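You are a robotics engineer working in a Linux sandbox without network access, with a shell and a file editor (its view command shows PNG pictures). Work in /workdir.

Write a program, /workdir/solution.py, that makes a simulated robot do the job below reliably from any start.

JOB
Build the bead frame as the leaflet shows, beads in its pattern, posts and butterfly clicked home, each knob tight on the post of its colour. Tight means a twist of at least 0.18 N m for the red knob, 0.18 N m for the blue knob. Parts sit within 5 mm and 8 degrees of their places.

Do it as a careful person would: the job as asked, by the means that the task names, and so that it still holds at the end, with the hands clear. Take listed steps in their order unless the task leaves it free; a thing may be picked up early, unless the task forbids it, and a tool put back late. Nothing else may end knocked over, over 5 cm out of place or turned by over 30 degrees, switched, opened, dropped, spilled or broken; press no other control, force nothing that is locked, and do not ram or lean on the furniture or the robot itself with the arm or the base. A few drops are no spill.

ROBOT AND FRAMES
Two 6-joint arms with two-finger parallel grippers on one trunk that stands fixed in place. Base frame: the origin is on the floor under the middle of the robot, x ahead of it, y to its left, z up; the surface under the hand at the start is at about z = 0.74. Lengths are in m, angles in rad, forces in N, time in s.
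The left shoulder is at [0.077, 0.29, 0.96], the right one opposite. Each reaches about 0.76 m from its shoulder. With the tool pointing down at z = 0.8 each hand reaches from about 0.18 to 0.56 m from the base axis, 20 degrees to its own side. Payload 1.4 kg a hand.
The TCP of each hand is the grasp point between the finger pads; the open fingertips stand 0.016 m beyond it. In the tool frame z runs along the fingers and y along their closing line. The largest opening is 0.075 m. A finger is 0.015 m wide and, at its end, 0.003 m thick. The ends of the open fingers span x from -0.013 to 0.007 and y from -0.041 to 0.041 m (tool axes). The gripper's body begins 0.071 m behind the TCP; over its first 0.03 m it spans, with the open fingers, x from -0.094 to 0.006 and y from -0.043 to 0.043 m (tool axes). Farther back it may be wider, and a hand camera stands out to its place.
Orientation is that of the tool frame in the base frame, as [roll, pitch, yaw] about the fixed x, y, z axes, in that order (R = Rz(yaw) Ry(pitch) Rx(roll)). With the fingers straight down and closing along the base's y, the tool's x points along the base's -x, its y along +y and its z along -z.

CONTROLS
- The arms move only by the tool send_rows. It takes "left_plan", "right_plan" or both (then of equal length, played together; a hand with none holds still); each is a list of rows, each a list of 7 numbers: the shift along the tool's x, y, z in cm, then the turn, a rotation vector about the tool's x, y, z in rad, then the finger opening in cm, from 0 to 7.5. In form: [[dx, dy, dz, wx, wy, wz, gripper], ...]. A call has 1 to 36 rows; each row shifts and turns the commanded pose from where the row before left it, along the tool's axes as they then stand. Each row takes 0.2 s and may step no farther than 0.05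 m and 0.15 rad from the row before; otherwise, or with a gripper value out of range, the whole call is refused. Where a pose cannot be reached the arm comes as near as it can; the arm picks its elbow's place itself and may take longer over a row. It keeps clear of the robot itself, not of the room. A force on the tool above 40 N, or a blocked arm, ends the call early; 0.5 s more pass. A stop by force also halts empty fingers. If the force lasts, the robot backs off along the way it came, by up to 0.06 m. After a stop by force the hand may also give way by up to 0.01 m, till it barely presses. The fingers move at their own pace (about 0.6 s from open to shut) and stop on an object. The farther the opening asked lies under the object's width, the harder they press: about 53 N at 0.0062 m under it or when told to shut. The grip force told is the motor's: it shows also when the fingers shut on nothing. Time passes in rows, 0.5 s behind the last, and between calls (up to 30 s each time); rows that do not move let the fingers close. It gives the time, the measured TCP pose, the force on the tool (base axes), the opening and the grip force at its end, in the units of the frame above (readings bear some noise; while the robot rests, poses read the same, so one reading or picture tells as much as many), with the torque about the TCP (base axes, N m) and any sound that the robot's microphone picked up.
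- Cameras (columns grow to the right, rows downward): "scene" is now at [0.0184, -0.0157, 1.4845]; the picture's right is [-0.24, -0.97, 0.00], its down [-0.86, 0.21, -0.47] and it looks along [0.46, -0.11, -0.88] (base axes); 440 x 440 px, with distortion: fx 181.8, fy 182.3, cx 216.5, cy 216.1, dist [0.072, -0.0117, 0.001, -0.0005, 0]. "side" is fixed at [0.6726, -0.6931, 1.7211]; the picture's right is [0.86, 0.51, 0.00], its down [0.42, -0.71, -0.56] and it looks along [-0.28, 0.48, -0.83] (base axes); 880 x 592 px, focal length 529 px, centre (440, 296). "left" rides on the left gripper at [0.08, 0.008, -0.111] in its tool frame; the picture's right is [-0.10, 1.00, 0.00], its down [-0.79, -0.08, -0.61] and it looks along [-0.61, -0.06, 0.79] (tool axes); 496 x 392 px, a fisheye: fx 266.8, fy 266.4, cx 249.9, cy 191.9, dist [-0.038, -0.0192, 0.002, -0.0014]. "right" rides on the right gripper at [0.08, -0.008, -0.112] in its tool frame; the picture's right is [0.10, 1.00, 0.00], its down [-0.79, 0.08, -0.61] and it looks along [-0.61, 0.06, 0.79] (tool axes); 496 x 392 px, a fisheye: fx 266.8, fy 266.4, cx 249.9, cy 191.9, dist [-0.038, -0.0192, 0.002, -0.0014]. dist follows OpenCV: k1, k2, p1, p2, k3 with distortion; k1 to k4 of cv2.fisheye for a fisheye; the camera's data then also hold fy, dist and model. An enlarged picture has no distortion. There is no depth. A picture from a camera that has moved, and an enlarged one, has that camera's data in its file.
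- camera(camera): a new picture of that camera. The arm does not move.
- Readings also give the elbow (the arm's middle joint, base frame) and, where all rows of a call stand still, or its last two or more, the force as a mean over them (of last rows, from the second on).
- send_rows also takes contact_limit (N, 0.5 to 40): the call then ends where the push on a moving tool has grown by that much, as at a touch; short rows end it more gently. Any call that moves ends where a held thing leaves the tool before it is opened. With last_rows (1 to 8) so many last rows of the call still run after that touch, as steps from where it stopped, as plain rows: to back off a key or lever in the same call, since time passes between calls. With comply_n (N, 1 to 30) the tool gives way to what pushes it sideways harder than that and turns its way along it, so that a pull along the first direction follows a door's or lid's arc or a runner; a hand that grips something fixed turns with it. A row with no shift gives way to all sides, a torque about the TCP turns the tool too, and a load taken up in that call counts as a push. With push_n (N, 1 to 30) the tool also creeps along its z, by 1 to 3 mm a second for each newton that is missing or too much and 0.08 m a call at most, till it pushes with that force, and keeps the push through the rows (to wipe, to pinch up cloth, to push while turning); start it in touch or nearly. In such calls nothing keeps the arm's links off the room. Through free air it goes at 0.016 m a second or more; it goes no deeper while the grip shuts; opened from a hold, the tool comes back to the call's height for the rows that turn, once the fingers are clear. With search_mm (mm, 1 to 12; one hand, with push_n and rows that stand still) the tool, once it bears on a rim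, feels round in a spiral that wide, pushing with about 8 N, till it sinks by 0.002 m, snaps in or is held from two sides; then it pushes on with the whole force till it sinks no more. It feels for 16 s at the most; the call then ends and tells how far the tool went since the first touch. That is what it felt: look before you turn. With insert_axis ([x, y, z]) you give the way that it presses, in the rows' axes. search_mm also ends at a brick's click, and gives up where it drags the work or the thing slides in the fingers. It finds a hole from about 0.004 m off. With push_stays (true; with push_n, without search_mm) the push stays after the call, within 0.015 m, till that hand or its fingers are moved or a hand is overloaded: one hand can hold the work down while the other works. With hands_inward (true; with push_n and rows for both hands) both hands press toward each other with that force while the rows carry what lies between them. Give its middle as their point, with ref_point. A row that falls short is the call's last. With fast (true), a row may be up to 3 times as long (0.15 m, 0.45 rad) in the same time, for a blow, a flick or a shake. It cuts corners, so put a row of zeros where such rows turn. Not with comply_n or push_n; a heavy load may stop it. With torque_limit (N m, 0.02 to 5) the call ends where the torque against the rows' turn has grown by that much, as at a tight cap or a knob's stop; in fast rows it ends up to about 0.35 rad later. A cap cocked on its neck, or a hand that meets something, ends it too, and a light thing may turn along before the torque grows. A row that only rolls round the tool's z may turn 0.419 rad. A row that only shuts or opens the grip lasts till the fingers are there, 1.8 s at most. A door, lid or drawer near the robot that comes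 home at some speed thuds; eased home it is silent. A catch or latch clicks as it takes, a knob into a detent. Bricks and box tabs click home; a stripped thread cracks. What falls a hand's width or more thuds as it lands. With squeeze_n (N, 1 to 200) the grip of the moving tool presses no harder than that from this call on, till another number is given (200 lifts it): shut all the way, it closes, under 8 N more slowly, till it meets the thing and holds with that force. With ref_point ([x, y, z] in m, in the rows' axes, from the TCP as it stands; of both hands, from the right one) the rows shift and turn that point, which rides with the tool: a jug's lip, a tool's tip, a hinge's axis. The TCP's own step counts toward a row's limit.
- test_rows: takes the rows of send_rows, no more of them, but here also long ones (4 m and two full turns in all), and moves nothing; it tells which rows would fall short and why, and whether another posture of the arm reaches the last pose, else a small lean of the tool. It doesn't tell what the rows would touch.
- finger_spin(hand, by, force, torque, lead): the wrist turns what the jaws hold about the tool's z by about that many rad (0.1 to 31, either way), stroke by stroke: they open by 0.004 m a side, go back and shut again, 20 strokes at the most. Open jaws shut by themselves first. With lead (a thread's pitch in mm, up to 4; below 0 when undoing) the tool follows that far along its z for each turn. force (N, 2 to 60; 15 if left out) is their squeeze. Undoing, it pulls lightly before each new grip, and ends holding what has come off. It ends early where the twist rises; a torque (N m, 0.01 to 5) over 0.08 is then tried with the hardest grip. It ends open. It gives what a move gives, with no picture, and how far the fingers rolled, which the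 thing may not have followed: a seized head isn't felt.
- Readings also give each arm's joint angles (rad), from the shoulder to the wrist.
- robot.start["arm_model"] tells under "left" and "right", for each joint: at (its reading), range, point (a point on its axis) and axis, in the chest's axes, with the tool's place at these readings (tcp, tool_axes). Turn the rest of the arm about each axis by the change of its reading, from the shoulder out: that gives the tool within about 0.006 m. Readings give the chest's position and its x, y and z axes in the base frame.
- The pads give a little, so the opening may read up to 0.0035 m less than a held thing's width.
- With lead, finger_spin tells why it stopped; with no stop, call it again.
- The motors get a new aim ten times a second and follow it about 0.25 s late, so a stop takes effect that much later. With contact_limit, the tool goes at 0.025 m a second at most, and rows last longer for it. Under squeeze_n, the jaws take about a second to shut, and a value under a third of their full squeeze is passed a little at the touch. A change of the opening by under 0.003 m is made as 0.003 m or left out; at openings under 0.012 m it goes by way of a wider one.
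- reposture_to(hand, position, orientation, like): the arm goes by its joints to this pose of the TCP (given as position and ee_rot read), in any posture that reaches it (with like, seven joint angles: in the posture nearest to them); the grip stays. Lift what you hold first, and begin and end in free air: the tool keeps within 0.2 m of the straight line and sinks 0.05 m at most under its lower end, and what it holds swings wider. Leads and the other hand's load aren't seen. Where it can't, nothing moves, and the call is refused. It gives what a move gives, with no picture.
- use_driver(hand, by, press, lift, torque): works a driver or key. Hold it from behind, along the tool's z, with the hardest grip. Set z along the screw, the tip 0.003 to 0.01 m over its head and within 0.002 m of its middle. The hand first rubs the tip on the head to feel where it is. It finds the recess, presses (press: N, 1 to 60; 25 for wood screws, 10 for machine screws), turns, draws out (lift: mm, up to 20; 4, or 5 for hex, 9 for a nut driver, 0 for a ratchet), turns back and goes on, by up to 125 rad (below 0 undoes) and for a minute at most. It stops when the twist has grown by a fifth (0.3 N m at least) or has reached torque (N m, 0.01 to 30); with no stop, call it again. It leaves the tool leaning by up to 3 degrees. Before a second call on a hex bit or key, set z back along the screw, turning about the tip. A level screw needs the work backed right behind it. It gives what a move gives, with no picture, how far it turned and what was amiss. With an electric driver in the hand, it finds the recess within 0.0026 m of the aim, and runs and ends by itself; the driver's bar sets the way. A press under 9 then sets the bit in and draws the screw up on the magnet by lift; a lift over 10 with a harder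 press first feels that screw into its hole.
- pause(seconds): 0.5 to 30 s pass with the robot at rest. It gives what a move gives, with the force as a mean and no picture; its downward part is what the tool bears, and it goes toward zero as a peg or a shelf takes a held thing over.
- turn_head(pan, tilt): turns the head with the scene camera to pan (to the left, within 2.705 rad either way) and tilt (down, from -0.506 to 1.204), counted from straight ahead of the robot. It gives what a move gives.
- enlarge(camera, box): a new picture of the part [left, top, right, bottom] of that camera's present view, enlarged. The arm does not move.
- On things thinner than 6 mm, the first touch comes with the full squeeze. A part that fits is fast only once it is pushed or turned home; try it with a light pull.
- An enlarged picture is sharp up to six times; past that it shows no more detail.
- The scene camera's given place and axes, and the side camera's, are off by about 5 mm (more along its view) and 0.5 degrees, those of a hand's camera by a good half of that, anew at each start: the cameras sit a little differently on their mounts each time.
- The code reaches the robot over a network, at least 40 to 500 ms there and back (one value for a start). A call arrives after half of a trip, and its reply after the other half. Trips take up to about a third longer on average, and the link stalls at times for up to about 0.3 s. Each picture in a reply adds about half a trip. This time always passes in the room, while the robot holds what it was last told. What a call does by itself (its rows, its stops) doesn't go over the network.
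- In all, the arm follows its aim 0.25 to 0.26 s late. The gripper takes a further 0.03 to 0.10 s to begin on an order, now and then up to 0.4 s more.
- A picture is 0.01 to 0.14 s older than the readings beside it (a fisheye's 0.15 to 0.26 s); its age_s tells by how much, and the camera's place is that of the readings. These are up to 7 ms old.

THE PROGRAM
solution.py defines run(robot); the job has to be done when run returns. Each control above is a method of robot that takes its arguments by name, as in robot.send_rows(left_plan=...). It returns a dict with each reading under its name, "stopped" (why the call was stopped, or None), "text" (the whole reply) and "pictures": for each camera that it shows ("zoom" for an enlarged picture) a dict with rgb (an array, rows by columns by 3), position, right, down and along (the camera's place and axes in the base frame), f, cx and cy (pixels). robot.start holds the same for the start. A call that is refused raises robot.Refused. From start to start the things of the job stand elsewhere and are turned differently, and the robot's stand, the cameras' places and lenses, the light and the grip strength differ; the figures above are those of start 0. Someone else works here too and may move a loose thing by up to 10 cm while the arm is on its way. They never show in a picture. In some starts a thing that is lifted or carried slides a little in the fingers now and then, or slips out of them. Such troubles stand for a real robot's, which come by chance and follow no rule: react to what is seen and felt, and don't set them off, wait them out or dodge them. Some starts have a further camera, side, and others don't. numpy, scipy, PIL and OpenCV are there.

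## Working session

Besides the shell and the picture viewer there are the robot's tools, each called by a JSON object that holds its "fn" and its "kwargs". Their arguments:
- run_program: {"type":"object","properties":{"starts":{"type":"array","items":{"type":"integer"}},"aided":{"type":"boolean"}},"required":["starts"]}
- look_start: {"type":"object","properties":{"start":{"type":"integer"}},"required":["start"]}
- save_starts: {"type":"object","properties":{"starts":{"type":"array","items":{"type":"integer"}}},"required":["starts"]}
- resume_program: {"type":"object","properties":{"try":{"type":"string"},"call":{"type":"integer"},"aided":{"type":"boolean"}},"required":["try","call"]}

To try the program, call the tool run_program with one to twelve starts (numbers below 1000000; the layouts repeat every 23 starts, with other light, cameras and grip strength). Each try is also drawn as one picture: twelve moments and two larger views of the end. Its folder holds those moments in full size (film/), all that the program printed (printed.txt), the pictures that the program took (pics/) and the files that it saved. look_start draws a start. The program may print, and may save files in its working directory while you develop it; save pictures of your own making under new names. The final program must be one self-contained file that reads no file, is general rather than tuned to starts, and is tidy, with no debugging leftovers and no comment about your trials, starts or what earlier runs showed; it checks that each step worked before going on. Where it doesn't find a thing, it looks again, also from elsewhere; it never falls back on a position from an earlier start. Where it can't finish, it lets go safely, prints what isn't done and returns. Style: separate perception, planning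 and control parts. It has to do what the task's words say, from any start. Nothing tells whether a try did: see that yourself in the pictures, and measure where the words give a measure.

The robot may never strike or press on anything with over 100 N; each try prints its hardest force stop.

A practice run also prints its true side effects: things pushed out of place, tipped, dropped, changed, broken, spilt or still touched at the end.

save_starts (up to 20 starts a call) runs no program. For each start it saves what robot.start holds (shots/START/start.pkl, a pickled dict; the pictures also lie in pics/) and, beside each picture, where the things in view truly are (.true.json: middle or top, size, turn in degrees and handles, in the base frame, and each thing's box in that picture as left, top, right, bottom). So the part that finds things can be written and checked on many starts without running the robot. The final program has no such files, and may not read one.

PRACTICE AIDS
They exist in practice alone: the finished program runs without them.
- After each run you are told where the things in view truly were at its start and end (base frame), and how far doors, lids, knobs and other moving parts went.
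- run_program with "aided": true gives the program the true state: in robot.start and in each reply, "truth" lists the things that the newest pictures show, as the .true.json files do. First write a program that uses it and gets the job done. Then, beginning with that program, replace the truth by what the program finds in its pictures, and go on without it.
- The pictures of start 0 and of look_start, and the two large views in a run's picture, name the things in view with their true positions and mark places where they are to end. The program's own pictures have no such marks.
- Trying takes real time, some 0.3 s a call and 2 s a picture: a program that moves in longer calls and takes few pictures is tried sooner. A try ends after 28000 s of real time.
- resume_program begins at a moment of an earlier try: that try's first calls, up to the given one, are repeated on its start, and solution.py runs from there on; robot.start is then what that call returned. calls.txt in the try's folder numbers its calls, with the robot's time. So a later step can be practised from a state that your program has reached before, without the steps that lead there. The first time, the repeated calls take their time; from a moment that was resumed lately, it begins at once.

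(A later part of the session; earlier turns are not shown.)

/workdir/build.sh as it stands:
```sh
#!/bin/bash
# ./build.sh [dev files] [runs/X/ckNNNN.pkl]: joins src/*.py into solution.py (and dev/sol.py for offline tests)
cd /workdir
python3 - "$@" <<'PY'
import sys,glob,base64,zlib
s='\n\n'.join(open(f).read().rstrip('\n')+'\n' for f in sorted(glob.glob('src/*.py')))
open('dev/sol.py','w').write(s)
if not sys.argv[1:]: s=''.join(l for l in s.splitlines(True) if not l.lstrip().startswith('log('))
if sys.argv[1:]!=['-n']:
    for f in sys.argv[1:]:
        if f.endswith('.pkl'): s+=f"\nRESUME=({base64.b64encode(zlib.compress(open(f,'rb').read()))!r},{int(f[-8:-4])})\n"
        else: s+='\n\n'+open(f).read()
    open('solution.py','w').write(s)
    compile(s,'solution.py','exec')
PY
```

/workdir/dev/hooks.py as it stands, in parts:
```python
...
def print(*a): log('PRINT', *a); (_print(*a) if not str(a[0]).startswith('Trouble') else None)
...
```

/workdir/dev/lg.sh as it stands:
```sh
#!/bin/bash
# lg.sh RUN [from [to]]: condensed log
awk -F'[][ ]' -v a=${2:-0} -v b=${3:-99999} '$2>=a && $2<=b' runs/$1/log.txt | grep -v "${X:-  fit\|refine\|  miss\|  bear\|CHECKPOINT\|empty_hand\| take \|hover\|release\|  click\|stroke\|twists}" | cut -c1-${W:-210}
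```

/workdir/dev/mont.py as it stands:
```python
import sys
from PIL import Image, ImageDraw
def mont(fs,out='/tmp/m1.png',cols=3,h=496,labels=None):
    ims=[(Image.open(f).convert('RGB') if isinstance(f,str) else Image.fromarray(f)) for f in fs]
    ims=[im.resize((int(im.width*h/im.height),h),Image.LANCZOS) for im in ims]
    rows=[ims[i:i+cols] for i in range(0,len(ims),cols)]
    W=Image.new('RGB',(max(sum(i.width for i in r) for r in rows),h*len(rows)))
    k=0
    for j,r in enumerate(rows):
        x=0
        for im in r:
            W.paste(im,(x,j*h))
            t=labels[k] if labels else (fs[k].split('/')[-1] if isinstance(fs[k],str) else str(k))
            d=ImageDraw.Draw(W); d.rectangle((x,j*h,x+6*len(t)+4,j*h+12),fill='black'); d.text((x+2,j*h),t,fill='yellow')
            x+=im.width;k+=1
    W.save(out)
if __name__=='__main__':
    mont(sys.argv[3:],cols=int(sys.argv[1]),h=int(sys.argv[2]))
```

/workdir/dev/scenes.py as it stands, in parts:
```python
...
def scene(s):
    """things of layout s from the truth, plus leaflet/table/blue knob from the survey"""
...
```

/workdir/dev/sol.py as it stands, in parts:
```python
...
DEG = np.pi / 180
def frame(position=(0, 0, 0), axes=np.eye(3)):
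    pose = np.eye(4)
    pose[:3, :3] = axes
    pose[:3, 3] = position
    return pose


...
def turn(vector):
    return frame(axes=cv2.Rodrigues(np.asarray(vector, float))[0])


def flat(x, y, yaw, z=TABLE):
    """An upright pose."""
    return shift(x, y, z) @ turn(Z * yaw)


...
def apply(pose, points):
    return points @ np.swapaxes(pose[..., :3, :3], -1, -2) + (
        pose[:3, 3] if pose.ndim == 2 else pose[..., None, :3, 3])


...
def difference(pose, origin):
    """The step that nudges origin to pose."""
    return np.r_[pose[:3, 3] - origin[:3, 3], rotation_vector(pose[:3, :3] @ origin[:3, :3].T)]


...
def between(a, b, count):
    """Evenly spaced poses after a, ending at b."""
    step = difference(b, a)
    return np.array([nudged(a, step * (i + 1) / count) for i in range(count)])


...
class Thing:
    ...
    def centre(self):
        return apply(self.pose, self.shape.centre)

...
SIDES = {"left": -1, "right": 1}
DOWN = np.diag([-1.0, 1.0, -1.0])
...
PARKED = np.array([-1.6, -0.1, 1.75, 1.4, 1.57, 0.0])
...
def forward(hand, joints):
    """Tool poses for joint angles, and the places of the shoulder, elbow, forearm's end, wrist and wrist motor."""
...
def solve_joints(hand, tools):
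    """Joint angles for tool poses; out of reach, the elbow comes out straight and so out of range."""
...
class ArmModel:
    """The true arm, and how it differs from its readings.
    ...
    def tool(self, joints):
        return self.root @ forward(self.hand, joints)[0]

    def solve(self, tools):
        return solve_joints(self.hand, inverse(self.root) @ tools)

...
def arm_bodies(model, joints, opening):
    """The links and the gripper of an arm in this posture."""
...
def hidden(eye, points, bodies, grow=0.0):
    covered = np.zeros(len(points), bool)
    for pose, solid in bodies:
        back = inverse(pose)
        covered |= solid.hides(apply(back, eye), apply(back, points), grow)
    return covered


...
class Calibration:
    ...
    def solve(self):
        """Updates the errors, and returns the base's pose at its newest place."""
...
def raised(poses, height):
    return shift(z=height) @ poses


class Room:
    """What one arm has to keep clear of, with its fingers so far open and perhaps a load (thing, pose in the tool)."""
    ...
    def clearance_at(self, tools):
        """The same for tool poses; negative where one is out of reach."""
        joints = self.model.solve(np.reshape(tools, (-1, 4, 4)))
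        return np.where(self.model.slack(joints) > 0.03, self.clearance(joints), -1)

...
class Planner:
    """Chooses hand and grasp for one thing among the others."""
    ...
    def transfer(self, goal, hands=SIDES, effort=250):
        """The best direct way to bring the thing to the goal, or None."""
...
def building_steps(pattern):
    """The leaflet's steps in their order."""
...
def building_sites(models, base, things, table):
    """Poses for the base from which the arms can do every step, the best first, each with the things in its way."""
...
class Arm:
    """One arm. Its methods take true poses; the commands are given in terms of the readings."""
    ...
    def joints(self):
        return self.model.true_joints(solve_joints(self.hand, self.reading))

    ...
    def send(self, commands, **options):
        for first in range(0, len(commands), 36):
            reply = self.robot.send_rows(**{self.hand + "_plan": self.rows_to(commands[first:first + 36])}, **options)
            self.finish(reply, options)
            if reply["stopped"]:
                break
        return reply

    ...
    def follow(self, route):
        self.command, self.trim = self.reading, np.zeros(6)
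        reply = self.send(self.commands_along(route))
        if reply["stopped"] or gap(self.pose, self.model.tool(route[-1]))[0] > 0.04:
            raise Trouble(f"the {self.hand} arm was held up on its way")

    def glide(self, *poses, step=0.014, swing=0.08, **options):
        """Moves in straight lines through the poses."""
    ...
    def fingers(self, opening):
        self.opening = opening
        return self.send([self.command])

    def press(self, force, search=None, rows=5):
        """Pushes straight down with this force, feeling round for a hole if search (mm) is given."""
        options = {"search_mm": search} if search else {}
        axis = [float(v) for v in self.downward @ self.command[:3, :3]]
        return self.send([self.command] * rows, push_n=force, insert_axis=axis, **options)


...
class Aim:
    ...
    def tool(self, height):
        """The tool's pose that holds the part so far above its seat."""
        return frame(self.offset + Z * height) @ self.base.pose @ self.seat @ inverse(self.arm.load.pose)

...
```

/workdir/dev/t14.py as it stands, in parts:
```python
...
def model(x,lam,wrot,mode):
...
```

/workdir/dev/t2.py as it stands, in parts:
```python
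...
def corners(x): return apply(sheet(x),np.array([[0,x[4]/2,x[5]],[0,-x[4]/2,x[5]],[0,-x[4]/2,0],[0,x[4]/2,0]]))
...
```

View /tmp/m1.png

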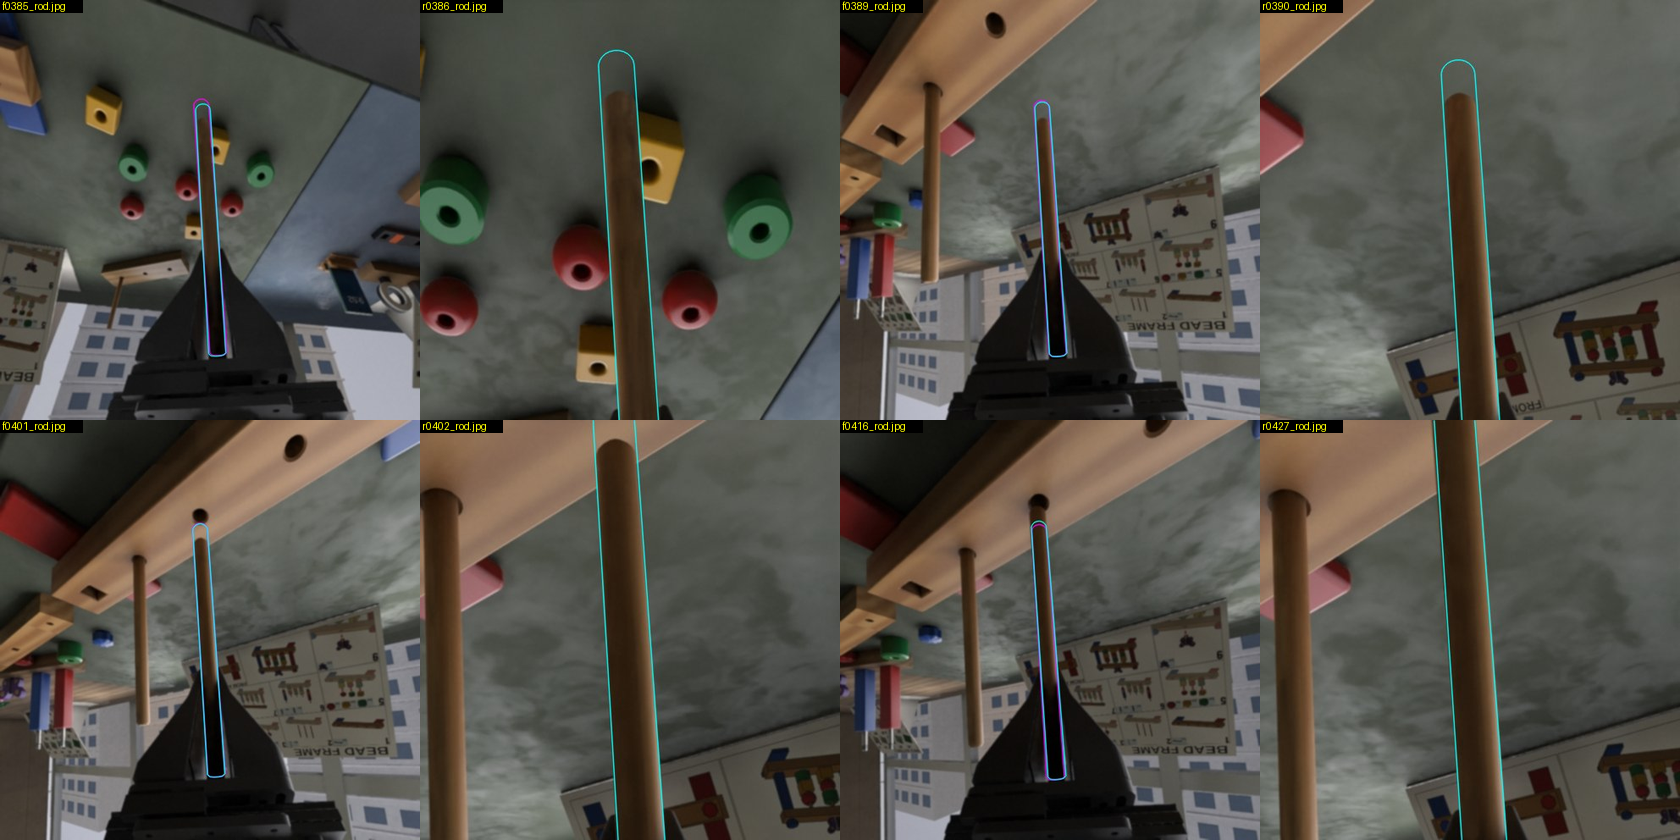

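```bash
cd /workdir/dev && cat scenes.py | head -30; ls /tmp/scene*.pkl | wc -l; cat > t16.py <<'EOF'
from scenes import *
PAT=[['ball','cube','drum'],['drum','ball','cube'],['cube','drum','ball']]
M={h:ArmModel(h,np.eye(4)) for h in SIDES}
eye=np.array([0.018,-0.01,1.485])
for s in map(int,sys.argv[1:]):
    T,table=scene(s);base=[t for t in T if t.kind=='base'][0]
    oth=lambda t:[o for o in T if o is not t]
    site,way=building_sites(M,base,T,table)[0];base.pose=site;T=[t for t in T if t not in way];out=[]
    for st in building_steps(PAT):
        if st.kind.split()[-1] not in('rod','post','butterfly'): continue
        goal=st.goal(site)
        plans=[p for t in T if t.kind==st.kind and t.seat is None and (p:=Planner(M,t,oth(t)).transfer(goal))]
        if not plans: out.append('FAIL');continue
        p=min(plans,key=lambda x:x.cost);end=raised(p.end,goal.rise+.016);tool=end@p.grasp
        H=p.thing.shape.corners[:,2].max()
        pts=apply(end,np.outer(np.linspace(0,H,10),Z))
        vis=~hidden(eye,pts,arm_bodies(M[p.hand],M[p.hand].solve(tool),p.width))
        out.append(f"{st.kind[-4:]}:{p.hand[0]}{np.degrees(np.arccos(-tool[2,2])):.0f} "+''.join('#' if v else '.' for v in vis))
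        p.thing.pose=p.end;p.thing.seat=st.seat
    print(s,' '.join(out),flush=True)
EOF
python3 t16.py 0 1 2 3 4 5 6 7 8 9 10 11 > /tmp/a.txt & python3 t16.py 12 13 14 15 16 17 18 19 20 21 22 > /tmp/b.txt; wait; cat /tmp/a.txt /tmp/b.txt
```

```text
from off import *
NAMES={'frame base':'base','wooden rod':'rod','ball bead':'ball','cube bead':'cube','drum bead':'drum','top rail':'rail','red post':'red post','red knob':'red knob'}
def scene(s):
    """things of layout s from the truth, plus leaflet/table/blue knob from the survey"""
    found,table,pat=pickle.load(open(f'/tmp/scene{s}.pkl','rb'))
    T=[Thing(k,p) for k,p in found if k in('leaflet','blue knob')]
    for t in truth(s):
        T.append(Thing(NAMES[t['name']],flat(*t['centre'][:2],t['yaw']*DEG,t['foot_top_z'][0])))
    rods=[t for t in T if t.kind=='rod']
    if len(rods)==3:
        c=np.mean([r.pose[:3,3] for r in rods],0);d=rods[0].pose[:3,3]-rods[1].pose[:3,3]
        T.append(Thing('stand',flat(c[0],c[1],np.arctan2(d[1],d[0]))))
    for p in [t for t in T if t.kind=='red post']:
        S=flat(*p.pose[:2,3],heading(p.pose))@shift(0.08)
        T+=[Thing('stand',S),Thing('blue post',S@shift(-0.018,0,0.008)),Thing('butterfly',S@shift(0.06,0,STAND_TOP-PEG))]
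    for k,n in KIT.items():
        if sum(t.kind==k for t in T)<n:
            T=[t for t in T if t.kind!=k]+[Thing(kk,p) for kk,p in found if kk==k]
    return T,table
23
0 rod:l15 ######.... rod:l15 .......... rod:l20 ####...... post:r20 #####..... post:r15 ########.. rfly:r20 #.........
1 rod:l20 #####..... rod:l25 ####...... rod:l30 #####..... post:r35 ####...... post:r30 ####...... rfly:r25 ..........
2 rod:r20 #####..... rod:r25 #####..... rod:r30 ######.... post:r15 ########.. post:r20 #######... rfly:r45 ####......
3 rod:l40 #####..... rod:l45 #####..... rod:l50 #####..... post:r15 ########.. post:r35 #####..... rfly:r25 ##........
4 rod:l10 #####..... rod:l10 #####..... rod:l10 #####..... post:r15 ########.. post:r20 #####..... rfly:r20 #.........
5 rod:l10 #######... rod:l15 ######.... rod:l20 #####..... post:r25 #####..... post:r25 #######... rfly:r35 ##........
6 rod:l15 ###....... rod:l15 #####..... rod:l20 #####..... post:r35 ####...... post:r35 #####..... rfly:r30 #####.....
7 rod:r20 ######.... rod:r35 #####..... rod:r50 ######.... post:r25 ########.. post:r20 #######... rfly:r10 ##.....###
8 rod:r0 #####..... rod:r10 ##........ rod:r15 ######.... post:r25 #######... post:r35 #####..... FAIL
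9 rod:l15 ##........ rod:l20 ####...... rod:l25 #####..... post:r25 #####..... post:r15 ########.. rfly:r20 #.........
10 rod:r35 #####..... rod:r40 #####..... rod:r50 #####..... post:r10 ########.. post:r15 #######... rfly:r10 #######...
11 rod:l15 ##........ rod:l15 ###....... rod:l20 #####..... post:r30 #####..... post:r15 ########.. rfly:r20 ##........
12 rod:l20 #####..... rod:l25 ####...... rod:l30 #####..... post:r25 #######... post:r25 #####..... rfly:r25 ..........
13 rod:l30 #####..... rod:l40 #####..... rod:l45 .......... post:r35 #####..... post:r25 #######... rfly:r30 #######...
14 rod:l20 ####...... rod:l20 ###....... rod:l25 #####..... post:r35 #####..... post:r15 ########.. rfly:r25 ##........
15 rod:l15 #####..... rod:l15 #####..... rod:l15 ##........ post:r20 #######... post:r30 #####..... rfly:r30 ##........
16 rod:l30 #####..... rod:l35 #####..... rod:l40 #####..... post:r30 #####..... post:r5 #########. rfly:r20 ##........
17 rod:l20 ###....... rod:l25 #####..... rod:l30 #####..... post:r20 #####..... post:r15 ########.. rfly:r20 #.........
18 rod:l0 .......... rod:l0 .......... rod:l0 .......... post:r25 #####..... post:r20 #######... rfly:r25 #.........
19 rod:l15 ##........ rod:l15 ####...... rod:l15 #####..... post:r20 #####..... post:r15 ########.. rfly:r20 #.........
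20 rod:l20 ###....... rod:l20 ####...... rod:l25 #####..... post:r40 .......... post:r40 #####..... rfly:r35 ..........
21 rod:l20 ####...... rod:l20 ####...... rod:l25 ####...... post:r30 #####..... post:r35 #####..... rfly:r35 ##........
22 rod:l20 ######.... rod:l20 ###....... rod:l25 #####..... post:r30 #####..... post:r35 ###....... rfly:r35 ##........
```

```bash
cd /workdir && grep -n "BUILD\|Trouble" runs/031_start2/log.txt | cut -c1-120 | tail -32; X="CHECKP" W=150 dev/lg.sh 031_start2 1422 1475 | head -60
```

```text
156:[289 385s] BUILD 4 cube
189:[327 429s] BUILD 5 drum
223:[364 479s] BUILD 6 drum
260:[404 529s] BUILD 7 ball
290:[440 577s] BUILD 8 cube
294:[441 581s] PRINT Trouble: there is no clear way for the right arm.
299:[451 587s] BUILD 8 cube
333:[493 647s] BUILD 9 cube
371:[536 698s] BUILD 10 drum
408:[575 750s] BUILD 11 ball
438:[613 794s] BUILD 12 red post
474:[660 852s] BUILD 13 blue post
479:[664 861s] PRINT Trouble: the blue post is not where it was seen.
484:[674 867s] BUILD 13 blue post
517:[726 926s] BUILD 14 rail
554:[779 980s] BUILD 15 red knob
628:[896 1100s] PRINT Trouble: the red knob does not go in.
634:[906 1105s] BUILD 15 red knob
716:[1116 1439s] BUILD 16 blue knob
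816:[1422 1868s] BUILD 17 butterfly
818:[1422 1868s] PRINT Trouble: no butterfly can be brought to its place.
823:[1432 1876s] BUILD 17 butterfly
858:[1470 1928s] PRINT Trouble: the butterfly has not clicked home.
863:[1480 1932s] BUILD 17 butterfly
903:[1512 1972s] PRINT Trouble: the butterfly has not clicked home.
908:[1522 1976s] BUILD 17 butterfly
925:[1551 2015s] PRINT Trouble: the butterfly has not clicked home.
930:[1561 2019s] BUILD 17 butterfly
955:[1596 2064s] PRINT Trouble: the butterfly has not clicked home.
960:[1606 2068s] BUILD 17 butterfly
968:[1609 2068s] PRINT Trouble: there is no place to put the butterfly.
974:[1610 2068s] PRINT Trouble: there is no place to put the butterfly.
[1422 1868s]   fit blue knob (-1.2 -0.8 0.7 | 0.0 0.0 15.9) sup 1.00 n 52.0
[1422 1868s] RESULT blue knob (-1.3 -0.8 0.7 | 0.0 0.0 0.0)
[1422 1868s] BUILD 17 butterfly
[1422 1868s] empty_hand
[1422 1868s] PRINT Trouble: no butterfly can be brought to its place.
[1422 1868s] recover
[1423 1872s] look_again
[1432 1876s]   fit base (1.6 1.7 0.6 | 0.0 0.1 -0.1) sup 0.79 n 612.0
[1432 1876s]   gone [] new [('butterfly', [0.465, -0.716, 0.788], 0, np.float64(0.86))] missing [] base [ 0.3813 -0.2989] -91.5
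[1432 1876s] BUILD 17 butterfly
[1432 1876s] empty_hand
[1432 1876s]   plan right butterfly [ 0.465 -0.716  0.788] slant 45 cost 2.5 to [ 0.381 -0.299  0.925]
[1432 1876s] take right
[1436 1888s]   fit butterfly (-1.1 -0.8 -1.5 | -0.2 -0.0 1.1) sup 0.63 n 187.2
[1436 1888s]   fit butterfly (-1.3 -1.1 -1.5 | -0.5 0.1 0.7) sup 0.64 n 188.2
[1439 1890s]   fit butterfly (0.6 0.5 -0.3 | -0.0 -0.0 -0.2) sup 0.67 n 180.8
[1439 1890s]   fit butterfly (0.7 0.4 -0.3 | -0.1 -0.1 -0.4) sup 0.66 n 182.4
[1445 1899s] hover right butterfly
[1448 1903s]   fit butterfly (-0.8 -0.0 1.1 | -0.1 0.6 0.0) sup 0.71 n 154.6
[1448 1903s]   fit butterfly (-1.0 -0.1 1.1 | -0.2 0.9 0.0) sup 0.69 n 155.6
[1448 1903s]   fit butterfly (-1.0 -0.1 1.1 | -0.2 0.9 0.0) sup 0.69 n 155.6
[1449 1903s]   fit base (-2.3 0.9 0.1 | -0.1 0.1 0.1) sup 0.93 n 114.0
[1452 1903s]   refine base 3 (-1.8 -0.5 -0.3 | -0.1 0.6 -0.3) sup 0.91 n 375 z 0.7399
[1459 1910s]   refine base 4 (0.8 0.5 0.0 | 0.1 -0.2 0.3) sup 0.89 n 423 z 0.7399
[1459 1910s]   miss (0.1 0.4 27.7 | -0.2 0.2 -0.5)
[1464 1915s]   refine base 3 (-0.1 -0.8 0.1 | -0.0 -0.0 -0.3) sup 0.85 n 327 z 0.7399
[1465 1915s]   fit butterfly (0.1 0.3 0.4 | -0.1 0.4 0.0) sup 0.69 n 154.8
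[1465 1915s]   fit butterfly (-0.0 0.3 0.4 | -0.1 0.7 0.0) sup 0.68 n 154.8
[1465 1915s]   fit butterfly (-0.1 0.3 0.4 | -0.1 0.8 0.1) sup 0.66 n 156.6
[1465 1915s]   miss (0.5 0.2 24.4 | 0.1 0.5 -0.3)
[1466 1921s]   bear (3.4 -0.1 -1.6 | 0.0 0.0 0.0)
[1467 1923s]   bear (3.9 0.1 -1.7 | 0.0 0.0 0.0)
[1468 1925s]     truth wooden rod [0.382, -0.362, 0.844] yaw -157.0 tilt 2
[1468 1925s]     truth wooden rod [0.384, -0.298, 0.844] yaw 168.0 tilt 2
[1468 1925s]     truth red knob [0.39, -0.163, 0.952] yaw 42.0 tilt 2
[1468 1925s]     truth ball bead [0.383, -0.299, 0.839] yaw 21.0 tilt 2
[1468 1925s]     truth ball bead [0.382, -0.362, 0.874] yaw -101.0 tilt 2
[1468 1925s]     truth red post [0.387, -0.163, 0.86] yaw 89.0 tilt 2
[1468 1925s]     truth top rail [0.386, -0.298, 0.928] yaw -91.0 tilt 2
[1468 1925s]     truth cube bead [0.383, -0.362, 0.838] yaw 90.0 tilt 2
[1468 1925s]     truth cube bead [0.386, -0.235, 0.873] yaw 0.0 tilt 2
[1468 1925s]     truth drum bead [0.381, -0.361, 0.804] yaw 166.0 tilt 2
[1468 1925s]     truth drum bead [0.385, -0.299, 0.873] yaw -133.0 tilt 2
[1468 1925s]   click 12 (13.0 -0.0 -1.8 | 0.0 0.0 0.0)
[1470 1928s] PRINT Trouble: the butterfly has not clicked home.
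[1470 1928s] recover
[1471 1929s] look_again
```

```bash
cd /workdir && X="CHECKP\|refine base\|fit base" W=150 dev/lg.sh 031_start2 779 950 | grep -v "truth \(wooden\|ball\|cube\|drum\|top\|red post\|frame\)" | head -70; ls runs/031_start2/*.jpg | grep -E "0(7[89]|8[0-3])[0-9]_" | xargs -n1 basename | tr '\n' ' '
```

```text
[779 980s]   refine rail 3 (-0.2 0.1 -0.2 | 0.1 -0.0 -0.1) sup 0.98 n 231 z 0.9121
[779 980s] RESULT rail (-0.1 0.3 0.6 | 0.0 0.0 0.0)
[779 980s] BUILD 15 red knob
[779 980s] empty_hand
[779 980s]   plan right red knob [ 0.479 -0.385  0.75 ] slant 0 cost 2.5 to [ 0.369 -0.16   0.94 ]
[779 980s] take right
[783 990s]   fit red knob (-0.6 -1.1 -0.4 | -0.0 0.0 2.2) sup 0.99 n 78.0
[786 992s]   fit red knob (-0.1 -0.0 -0.7 | 0.0 0.1 2.3) sup 0.96 n 77.0
[792 1000s]     truth red knob [0.479, -0.386, 0.771] yaw 78.0 tilt 0
[792 1000s] hover right red knob
[793 1003s]     truth red knob [0.431, -0.158, 0.987] yaw 70.0 tilt 1
[794 1003s]   fit red knob (-0.7 0.2 -0.6 | 0.3 0.3 0.5) sup 0.89 n 57.0
[798 1008s]     truth red knob [0.367, -0.162, 0.981] yaw 69.0 tilt 1
[799 1009s]     truth red knob [0.368, -0.163, 0.976] yaw 69.0 tilt 1
[802 1009s]   miss (-1.2 -0.1 25.2 | -0.3 -0.6 -0.0)
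[807 1012s]   fit red knob (-1.0 -0.5 -0.1 | -0.0 -0.1 0.0) sup 0.90 n 20.0
[807 1012s]   miss (-2.3 -1.0 22.3 | -0.3 -0.5 -0.1)
[808 1016s]     truth red knob [0.368, -0.163, 0.971] yaw 69.0 tilt 1
[811 1016s]   miss (-1.0 0.8 19.7 | -0.2 -0.1 -0.2)
[815 1019s]   miss (-0.1 -0.1 19.7 | -0.1 -0.1 -0.3)
[816 1023s]     truth red knob [0.37, -0.163, 0.963] yaw 68.0 tilt 0
[816 1023s]   bear (-0.3 1.2 11.6 | 0.0 0.0 0.0)
[817 1025s]   bear (-0.3 1.3 11.3 | 0.0 0.0 0.0)
[817 1025s] LEARNED [ 0.0092 -0.0904 -0.1761]
[820 1026s]   fit red knob (-0.3 -0.7 -0.2 | 0.0 -0.1 -0.0) sup 0.82 n 22.0
[825 1030s]   miss (-0.4 -0.3 25.2 | 0.2 0.0 -0.3)
[830 1033s]   fit red knob (-0.3 -0.6 0.2 | -0.0 -0.1 0.1) sup 0.90 n 20.0
[830 1033s]   miss (-0.5 -1.1 24.1 | -0.1 0.1 -0.2)
[834 1037s]   miss (0.1 -0.5 21.2 | -0.1 0.1 -0.1)
[835 1041s]   bear (0.6 0.1 11.4 | 0.0 0.0 0.0)
[836 1043s]   bear (0.6 0.3 11.5 | 0.0 0.0 0.0)
[836 1043s] LEARNED [ 0.0106 -0.1054 -0.2051]
[839 1044s]   fit red knob (-0.2 -0.6 -0.2 | 0.1 -0.1 0.1) sup 0.87 n 23.0
[844 1048s]   miss (0.8 0.7 26.1 | -0.1 -0.4 0.2)
[849 1051s]   fit red knob (-0.7 -0.3 0.2 | -0.0 -0.1 0.0) sup 0.90 n 20.0
[849 1051s]   miss (-1.6 -0.6 22.1 | -0.2 0.1 0.2)
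[853 1055s]   miss (-0.4 0.1 21.0 | -0.2 0.1 0.1)
[854 1059s]   bear (-0.4 0.7 11.0 | 0.0 0.0 0.0)
[855 1061s]   bear (-0.6 1.5 11.0 | 0.0 0.0 0.0)
[855 1061s] LEARNED [ 0.0384 -0.3653 -0.7005]
[858 1062s]   fit red knob (-0.4 -1.0 0.0 | 0.1 -0.1 0.1) sup 0.87 n 23.0
[859 1064s]     truth red knob [0.371, -0.163, 0.979] yaw 69.0 tilt 1
[863 1066s]   miss (0.1 -1.2 25.1 | -0.0 -0.0 -0.1)
[868 1069s]   fit red knob (-0.8 -0.3 0.1 | -0.0 -0.1 0.0) sup 0.85 n 20.0
[868 1069s]   miss (-1.5 -0.7 22.6 | -0.1 0.1 0.1)
[872 1073s]   miss (-0.3 0.3 19.8 | -0.0 0.0 0.1)
[873 1077s]   bear (-0.3 0.8 12.0 | 0.0 0.0 0.0)
[874 1079s]   bear (-0.3 1.2 11.9 | 0.0 0.0 0.0)
[874 1079s] LEARNED [ 0.0132 -0.1424 -0.2799]
[877 1080s]   fit red knob (-0.8 -0.8 0.1 | -0.0 -0.0 0.1) sup 0.83 n 23.0
[881 1084s]   miss (0.4 0.2 26.5 | 0.1 -0.3 -0.1)
[886 1087s]   fit red knob (-0.2 -0.3 0.4 | -0.1 -0.1 -0.0) sup 0.89 n 18.0
[886 1087s]   miss (-1.9 -1.4 22.4 | -0.3 0.1 -0.1)
[890 1090s]   miss (-0.3 -0.4 21.7 | -0.2 -0.1 -0.2)
[891 1095s]   bear (0.6 -0.6 11.9 | 0.0 0.0 0.0)
[892 1096s]   bear (0.8 -0.5 11.8 | 0.0 0.0 0.0)
[892 1096s] LEARNED [-0.0016  0.004   0.0006]
[895 1098s]   fit red knob (-0.1 -1.4 -0.1 | 0.1 -0.1 0.0) sup 0.83 n 23.0
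[896 1100s] PRINT Trouble: the red knob does not go in.
[896 1100s] recover
[897 1102s] look_again
[898 1105s]     truth red knob [0.34, -0.396, 1.008] yaw 138.0 tilt 17
[906 1105s]   gone [('butterfly', [0.465, -0.717, 0.788])] new [] missing ['butterfly'] base [ 0.3692 -0.2954] -89.9
[906 1105s] BUILD 15 red knob
[908 1105s]   fit red knob (0.6 -0.3 0.4 | -0.3 -0.0 0.2) sup 0.80 n 39.8
[908 1105s] hover right red knob
[909 1116s]     truth red knob [0.406, -0.163, 0.988] yaw 69.0 tilt 2
[911 1116s]   fit red knob (-0.7 -0.8 0.3 | 0.1 0.1 0.2) sup 0.90 n 51.0
[919 1122s]   miss (-1.6 0.2 26.5 | -0.2 -0.2 0.5)
[924 1125s]   fit red knob (-0.2 -0.5 -0.1 | 0.2 -0.1 -0.0) sup 0.86 n 21.0
f0783_redknob.jpg f0786_redknob.jpg f0794_redknob.jpg f0795_base.jpg f0807_redknob.jpg f0820_redknob.jpg f0830_redknob.jpg f0839_redknob.jpg r0797_base.jpg r0802_base.jpg r0806_base.jpg r0811_base.jpg r0815_base.jpg r0825_base.jpg r0829_base.jpg r0834_base.jpg 
```

```bash
cd /workdir && grep "truth red post\|truth red knob" runs/031_start2/log.txt | cut -c1-100 | sed -n 1,30p; X="CHECKP\|refine base\|fit base\|truth" W=150 dev/lg.sh 031_start2 924 960; R=runs/031_start2; python3 dev/mont.py 4 420 $R/f0794_redknob.jpg $R/f0807_redknob.jpg $R/f0839_redknob.jpg $R/r0815_base.jpg
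```

```text
[626 816s]     truth red post [0.429, -0.579, 0.878] yaw -75.0 tilt 1
[627 823s]     truth red post [0.365, -0.164, 0.904] yaw 91.0 tilt 1
[632 826s]     truth red post [0.365, -0.16, 0.898] yaw 91.0 tilt 1
[633 827s]     truth red post [0.367, -0.159, 0.894] yaw 91.0 tilt 0
[637 830s]     truth red post [0.37, -0.158, 0.888] yaw 91.0 tilt 1
[647 836s]     truth red post [0.369, -0.159, 0.884] yaw 90.0 tilt 1
[651 841s]     truth red post [0.369, -0.159, 0.859] yaw 90.0 tilt 1
[792 1000s]     truth red knob [0.479, -0.386, 0.771] yaw 78.0 tilt 0
[793 1003s]     truth red knob [0.431, -0.158, 0.987] yaw 70.0 tilt 1
[798 1008s]     truth red knob [0.367, -0.162, 0.981] yaw 69.0 tilt 1
[799 1009s]     truth red knob [0.368, -0.163, 0.976] yaw 69.0 tilt 1
[808 1016s]     truth red knob [0.368, -0.163, 0.971] yaw 69.0 tilt 1
[816 1023s]     truth red knob [0.37, -0.163, 0.963] yaw 68.0 tilt 0
[859 1064s]     truth red knob [0.371, -0.163, 0.979] yaw 69.0 tilt 1
[898 1105s]     truth red knob [0.34, -0.396, 1.008] yaw 138.0 tilt 17
[909 1116s]     truth red knob [0.406, -0.163, 0.988] yaw 69.0 tilt 2
[934 1138s]     truth red knob [0.369, -0.161, 0.958] yaw 68.0 tilt 0
[968 1219s]     truth red knob [0.372, -0.159, 0.956] yaw 145.0 tilt 0
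[970 1221s]     truth red post [0.373, -0.159, 0.858] yaw 89.0 tilt 0
[1009 1286s]     truth red knob [0.376, -0.157, 0.954] yaw -117.0 tilt 0
[1016 1305s]     truth red post [0.377, -0.156, 0.858] yaw 88.0 tilt 0
[1047 1357s]     truth red knob [0.379, -0.155, 0.952] yaw 39.0 tilt 0
[1109 1434s]     truth red post [0.381, -0.154, 0.858] yaw 87.0 tilt 0
[1241 1637s]     truth red post [0.381, -0.158, 0.858] yaw 88.0 tilt 0
[1242 1638s]     truth red knob [0.382, -0.158, 0.951] yaw 40.0 tilt 0
[1372 1812s]     truth red knob [0.382, -0.162, 0.951] yaw 42.0 tilt 0
[1372 1812s]     truth red post [0.382, -0.162, 0.858] yaw 89.0 tilt 0
[1468 1925s]     truth red knob [0.39, -0.163, 0.952] yaw 42.0 tilt 2
[1468 1925s]     truth red post [0.387, -0.163, 0.86] yaw 89.0 tilt 2
[1510 1968s]     truth red knob [0.398, -0.163, 0.955] yaw 42.0 tilt 4
[924 1125s]   fit red knob (-0.2 -0.5 -0.1 | 0.2 -0.1 -0.0) sup 0.86 n 21.0
[924 1125s]   miss (-0.7 -0.4 23.2 | -0.0 -0.3 0.2)
[928 1129s]   miss (-1.0 0.0 19.9 | -0.1 -0.1 -0.1)
[932 1132s]   miss (-0.3 0.2 19.2 | -0.1 -0.2 -0.1)
[933 1136s]   bear (-0.2 0.6 11.1 | 0.0 0.0 0.0)
[934 1138s]   bear (-0.1 1.3 6.9 | 0.0 0.0 0.0)
[935 1139s]   bear (-0.1 1.5 6.8 | 0.0 0.0 0.0)
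[935 1139s]   stroke 7.5 False 0.08
[940 1150s]   fit red knob (1.1 -0.5 0.0 | 0.0 -0.1 -0.4) sup 1.00 n 57.0
[942 1154s]   stroke 8.57 False -0.11
[947 1170s]   fit red knob (2.0 0.6 -1.3 | -0.0 -0.1 4.7) sup 1.00 n 53.0
[949 1174s]   stroke 8.3 False 0.07
[954 1191s]   fit red knob (0.6 0.1 -2.1 | -0.0 -0.1 4.8) sup 1.00 n 49.0
[956 1195s]   stroke 7.19 False 0.05
[957 1203s]   call send_rows right {'torque_limit': 0.25, 'push_n': 3} F [3.6, 2.1, 2.8] w 0.0315 stopped in row 26 (right hand): the torque grew by t
```

View /tmp/m1.png

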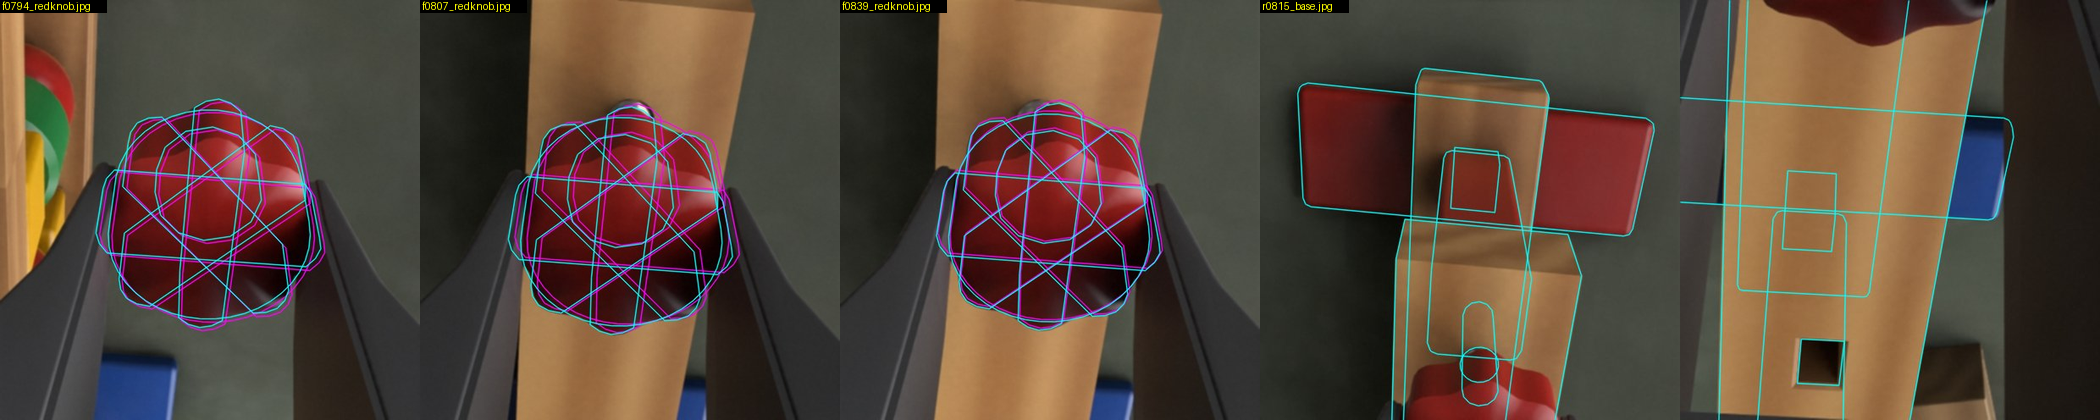

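```bash
cd /workdir && (cd dev && python3 - <<'EOF'
from scenes import *
T,table=scene(0)
for t in T: print(t.kind,t.centre.round(2),end='; ')
m=ArmModel('left',np.eye(4))
for x,y in ((0.45,0.05),(0.5,0.1),(0.55,0.05),(0.45,0.15),(0.4,0.1),(0.55,-0.05)):
  for az in (0,-20,-40):
    tool=flat(x,y,az*DEG,0.765)@turn(Y*-40*DEG)@frame(axes=DOWN)
    print(x,y,az,Room(m,T,0).clearance_at(tool),m.solve(tool).round(2))
EOF
)
```

```text
leaflet [ 0.73 -0.16  0.88]; blue knob [ 0.36 -0.45  0.75]; base [ 0.47 -0.18  0.76]; rod [0.54 0.18 0.83]; rod [0.53 0.12 0.83]; rod [0.53 0.05 0.83]; ball [ 0.29 -0.1   0.76]; ball [0.4  0.05 0.76]; ball [0.62 0.17 0.76]; cube [0.29 0.25 0.76]; cube [0.32 0.36 0.76]; cube [0.5  0.27 0.76]; drum [0.48 0.34 0.76]; drum [0.23 0.03 0.76]; drum [0.37 0.29 0.76]; rail [ 0.25 -0.43  0.75]; red post [ 0.52 -0.45  0.84]; red knob [ 0.35 -0.31  0.75]; stand [0.53 0.12 0.76]; stand [ 0.51 -0.53  0.76]; blue post [ 0.51 -0.51  0.84]; butterfly [ 0.5  -0.59  0.79]; 0.45 0.05 0 [0.0089] [ 0.67  0.69  1.93 -0.05  1.98  0.54]
0.45 0.05 -20 [0.0089] [ 0.61  0.66  2.02 -0.21  1.74  0.2 ]
0.45 0.05 -40 [0.0089] [ 0.55  0.65  2.03 -0.23  1.47 -0.12]
0.5 0.1 0 [-0.0121] [ 0.5   0.72  1.87 -0.09  1.88  0.4 ]
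0.5 0.1 -20 [-0.0121] [ 0.44  0.7   1.93 -0.18  1.63  0.07]
0.5 0.1 -40 [-0.0098] [ 0.38  0.71  1.9  -0.15  1.37 -0.25]
0.55 0.05 0 [-0.0121] [0.54 0.93 1.46 0.13 1.91 0.43]
0.55 0.05 -20 [-0.0131] [0.49 0.89 1.54 0.01 1.66 0.11]
0.55 0.05 -40 [-0.0145] [ 0.44  0.9   1.53  0.03  1.4  -0.2 ]
0.45 0.15 0 [0.0089] [ 0.44  0.55  2.21 -0.27  1.85  0.35]
0.45 0.15 -20 [0.0089] [ 0.37  0.54  2.25 -0.34  1.58  0.02]
0.45 0.15 -40 [0.0089] [ 0.3   0.55  2.21 -0.28  1.32 -0.31]
0.4 0.1 0 [0.0089] [ 0.64  0.51  2.27 -0.23  1.97  0.52]
0.4 0.1 -20 [0.0089] [ 0.57  0.49  2.34 -0.38  1.71  0.17]
0.4 0.1 -40 [0.0089] [ 0.49  0.49  2.34 -0.38  1.44 -0.16]
0.55 -0.05 0 [0.0071] [0.7  1.18 0.94 0.45 2.   0.57]
0.55 -0.05 -20 [0.0062] [0.66 1.1  1.13 0.24 1.77 0.24]
0.55 -0.05 -40 [0.0052] [ 0.61  1.08  1.16  0.2   1.51 -0.07]
```

```bash
cd /workdir && cat > dev/exp5.py <<'EOF'
def run(robot):
    np.set_printoptions(precision=3, suppress=True, linewidth=200)
    arm = Arm(robot, 'left'); other = Arm(robot, 'right'); L = []
    other.follow(np.array([other.joints, np.r_[other.joints[0], PARKED[1:]], PARKED]))
    tool = flat(0.44, 0.14, -20 * DEG, 0.765) @ turn(Y * -40 * DEG) @ frame(axes=DOWN)
    arm.fingers(0)
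    arm.follow(np.array([arm.joints, arm.model.solve(raised(tool, 0.12)), arm.model.solve(raised(tool, 0.03))]))
    def rec(tag, r):
        L.append((tag, solve_joints('left', arm.reading), solve_joints('left', arm.command), r['left_ft_force'], r['left_moment'], r['stopped']))
        pickle.dump(L, open('k.pkl', 'wb'))
    rec('air', arm.glide(raised(tool, 0.02)))
    arm.press(4, rows=12); arm.press(2)
    anchor = solve_joints('left', arm.reading); pose = arm.reading
    tl, (root, elbow, end, wrist, motor) = forward('left', anchor)
    J = np.array([difference(forward('left', anchor + 1e-5 * np.eye(6)[i])[0], tl) / 1e-5 for i in range(6)])
    for f in (0, 3, 6, 9, 12, 16, 20, 25, 12, 0):
        r = arm.send([c for c in between(arm.command, forward('left', anchor - f * J[:, 2] / np.array([80, 80, 80, 12, 10, 10]))[0], 3)] + [])
        r = arm.send([arm.command] * 2); rec(f, r)
        if np.linalg.norm(difference(arm.reading, pose)[:3]) > 0.02: break
    for i, d in ((0, .02), (4, .08), (5, .1)):
        for s in (1, -1):
            arm.send(list(between(arm.command, forward('left', anchor + s * d * np.eye(6)[i] - 15 * J[:, 2] / np.array([80, 80, 80, 12, 10, 10]))[0], 4)))
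            rec((i, s), arm.send([arm.command] * 2))
    arm.send(list(between(arm.command, raised(pose, 0.05), 6)))
EOF
./build.sh dev/hooks.py dev/exp5.py
```

```text
(no output)
```

{"fn": "run_program", "kwargs": {"starts": [0]}}

```text
start 0: the program crashed; ended at 34 s after 21 calls; force stops 3, the hardest at 54 N; side effects: none; picture: runs/034_start0/film.png
truly, at the start (base frame, m): frame base middle [0.468, -0.183, 0.762], turned -91.0 degrees; wooden rod middle [0.537, 0.181, 0.827], turned 177.0 degrees; wooden rod middle [0.534, 0.116, 0.827], turned 177.0 degrees; wooden rod middle [0.531, 0.051, 0.827], turned 177.0 degrees; ball bead middle [0.288, -0.102, 0.757], turned -140.0 degrees; ball bead middle [0.399, 0.05, 0.757], turned -10.0 degrees; ball bead middle [0.624, 0.166, 0.757], turned -168.0 degrees; cube bead middle [0.289, 0.246, 0.757], turned -87.0 degrees; cube bead middle [0.319, 0.364, 0.757], turned 53.0 degrees; cube bead middle [0.502, 0.268, 0.757], turned -24.0 degrees; drum bead middle [0.478, 0.343, 0.757], turned -124.0 degrees; drum bead middle [0.228, 0.032, 0.757], turned 132.0 degrees; drum bead middle [0.369, 0.294, 0.757], turned 169.0 degrees; top rail middle [0.247, -0.426, 0.754], turned -82.0 degrees; red post middle [0.524, -0.452, 0.843], turned -101.0 degrees; red knob middle [0.352, -0.306, 0.75], turned 63.0 degrees
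truly, at the end (base frame, m): frame base middle [0.468, -0.183, 0.762], turned -91.0 degrees; wooden rod middle [0.537, 0.181, 0.827], turned 177.0 degrees; wooden rod middle [0.534, 0.116, 0.827], turned 177.0 degrees; wooden rod middle [0.531, 0.051, 0.827], turned 177.0 degrees; ball bead middle [0.288, -0.102, 0.757], turned -140.0 degrees; ball bead middle [0.399, 0.05, 0.757], turned -10.0 degrees; ball bead middle [0.624, 0.166, 0.757], turned -168.0 degrees; cube bead middle [0.289, 0.246, 0.757], turned -87.0 degrees; cube bead middle [0.319, 0.364, 0.757], turned 53.0 degrees; cube bead middle [0.502, 0.268, 0.757], turned -24.0 degrees; drum bead middle [0.478, 0.343, 0.757], turned -124.0 degrees; drum bead middle [0.228, 0.032, 0.757], turned 132.0 degrees; drum bead middle [0.369, 0.294, 0.757], turned 169.0 degrees; top rail middle [0.247, -0.426, 0.754], turned -82.0 degrees; red post middle [0.524, -0.452, 0.843], turned -101.0 degrees; red knob middle [0.352, -0.306, 0.75], turned 63.0 degrees
Traceback (most recent call last):
  File "solution.py", line 2565, in run
    r = arm.send([c for c in between(arm.command, forward('left', anchor - f * J[:, 2] / np.array([80, 80, 80, 12, 10, 10]))[0], 3)] + [])
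  File "solution.py", line 1628, in send
    reply = self.robot.send_rows(**{self.hand + "_plan": self.rows_to(commands[first:first + 36])}, **options)
Refused: row 1 steps farther than a row can; nothing moved
```

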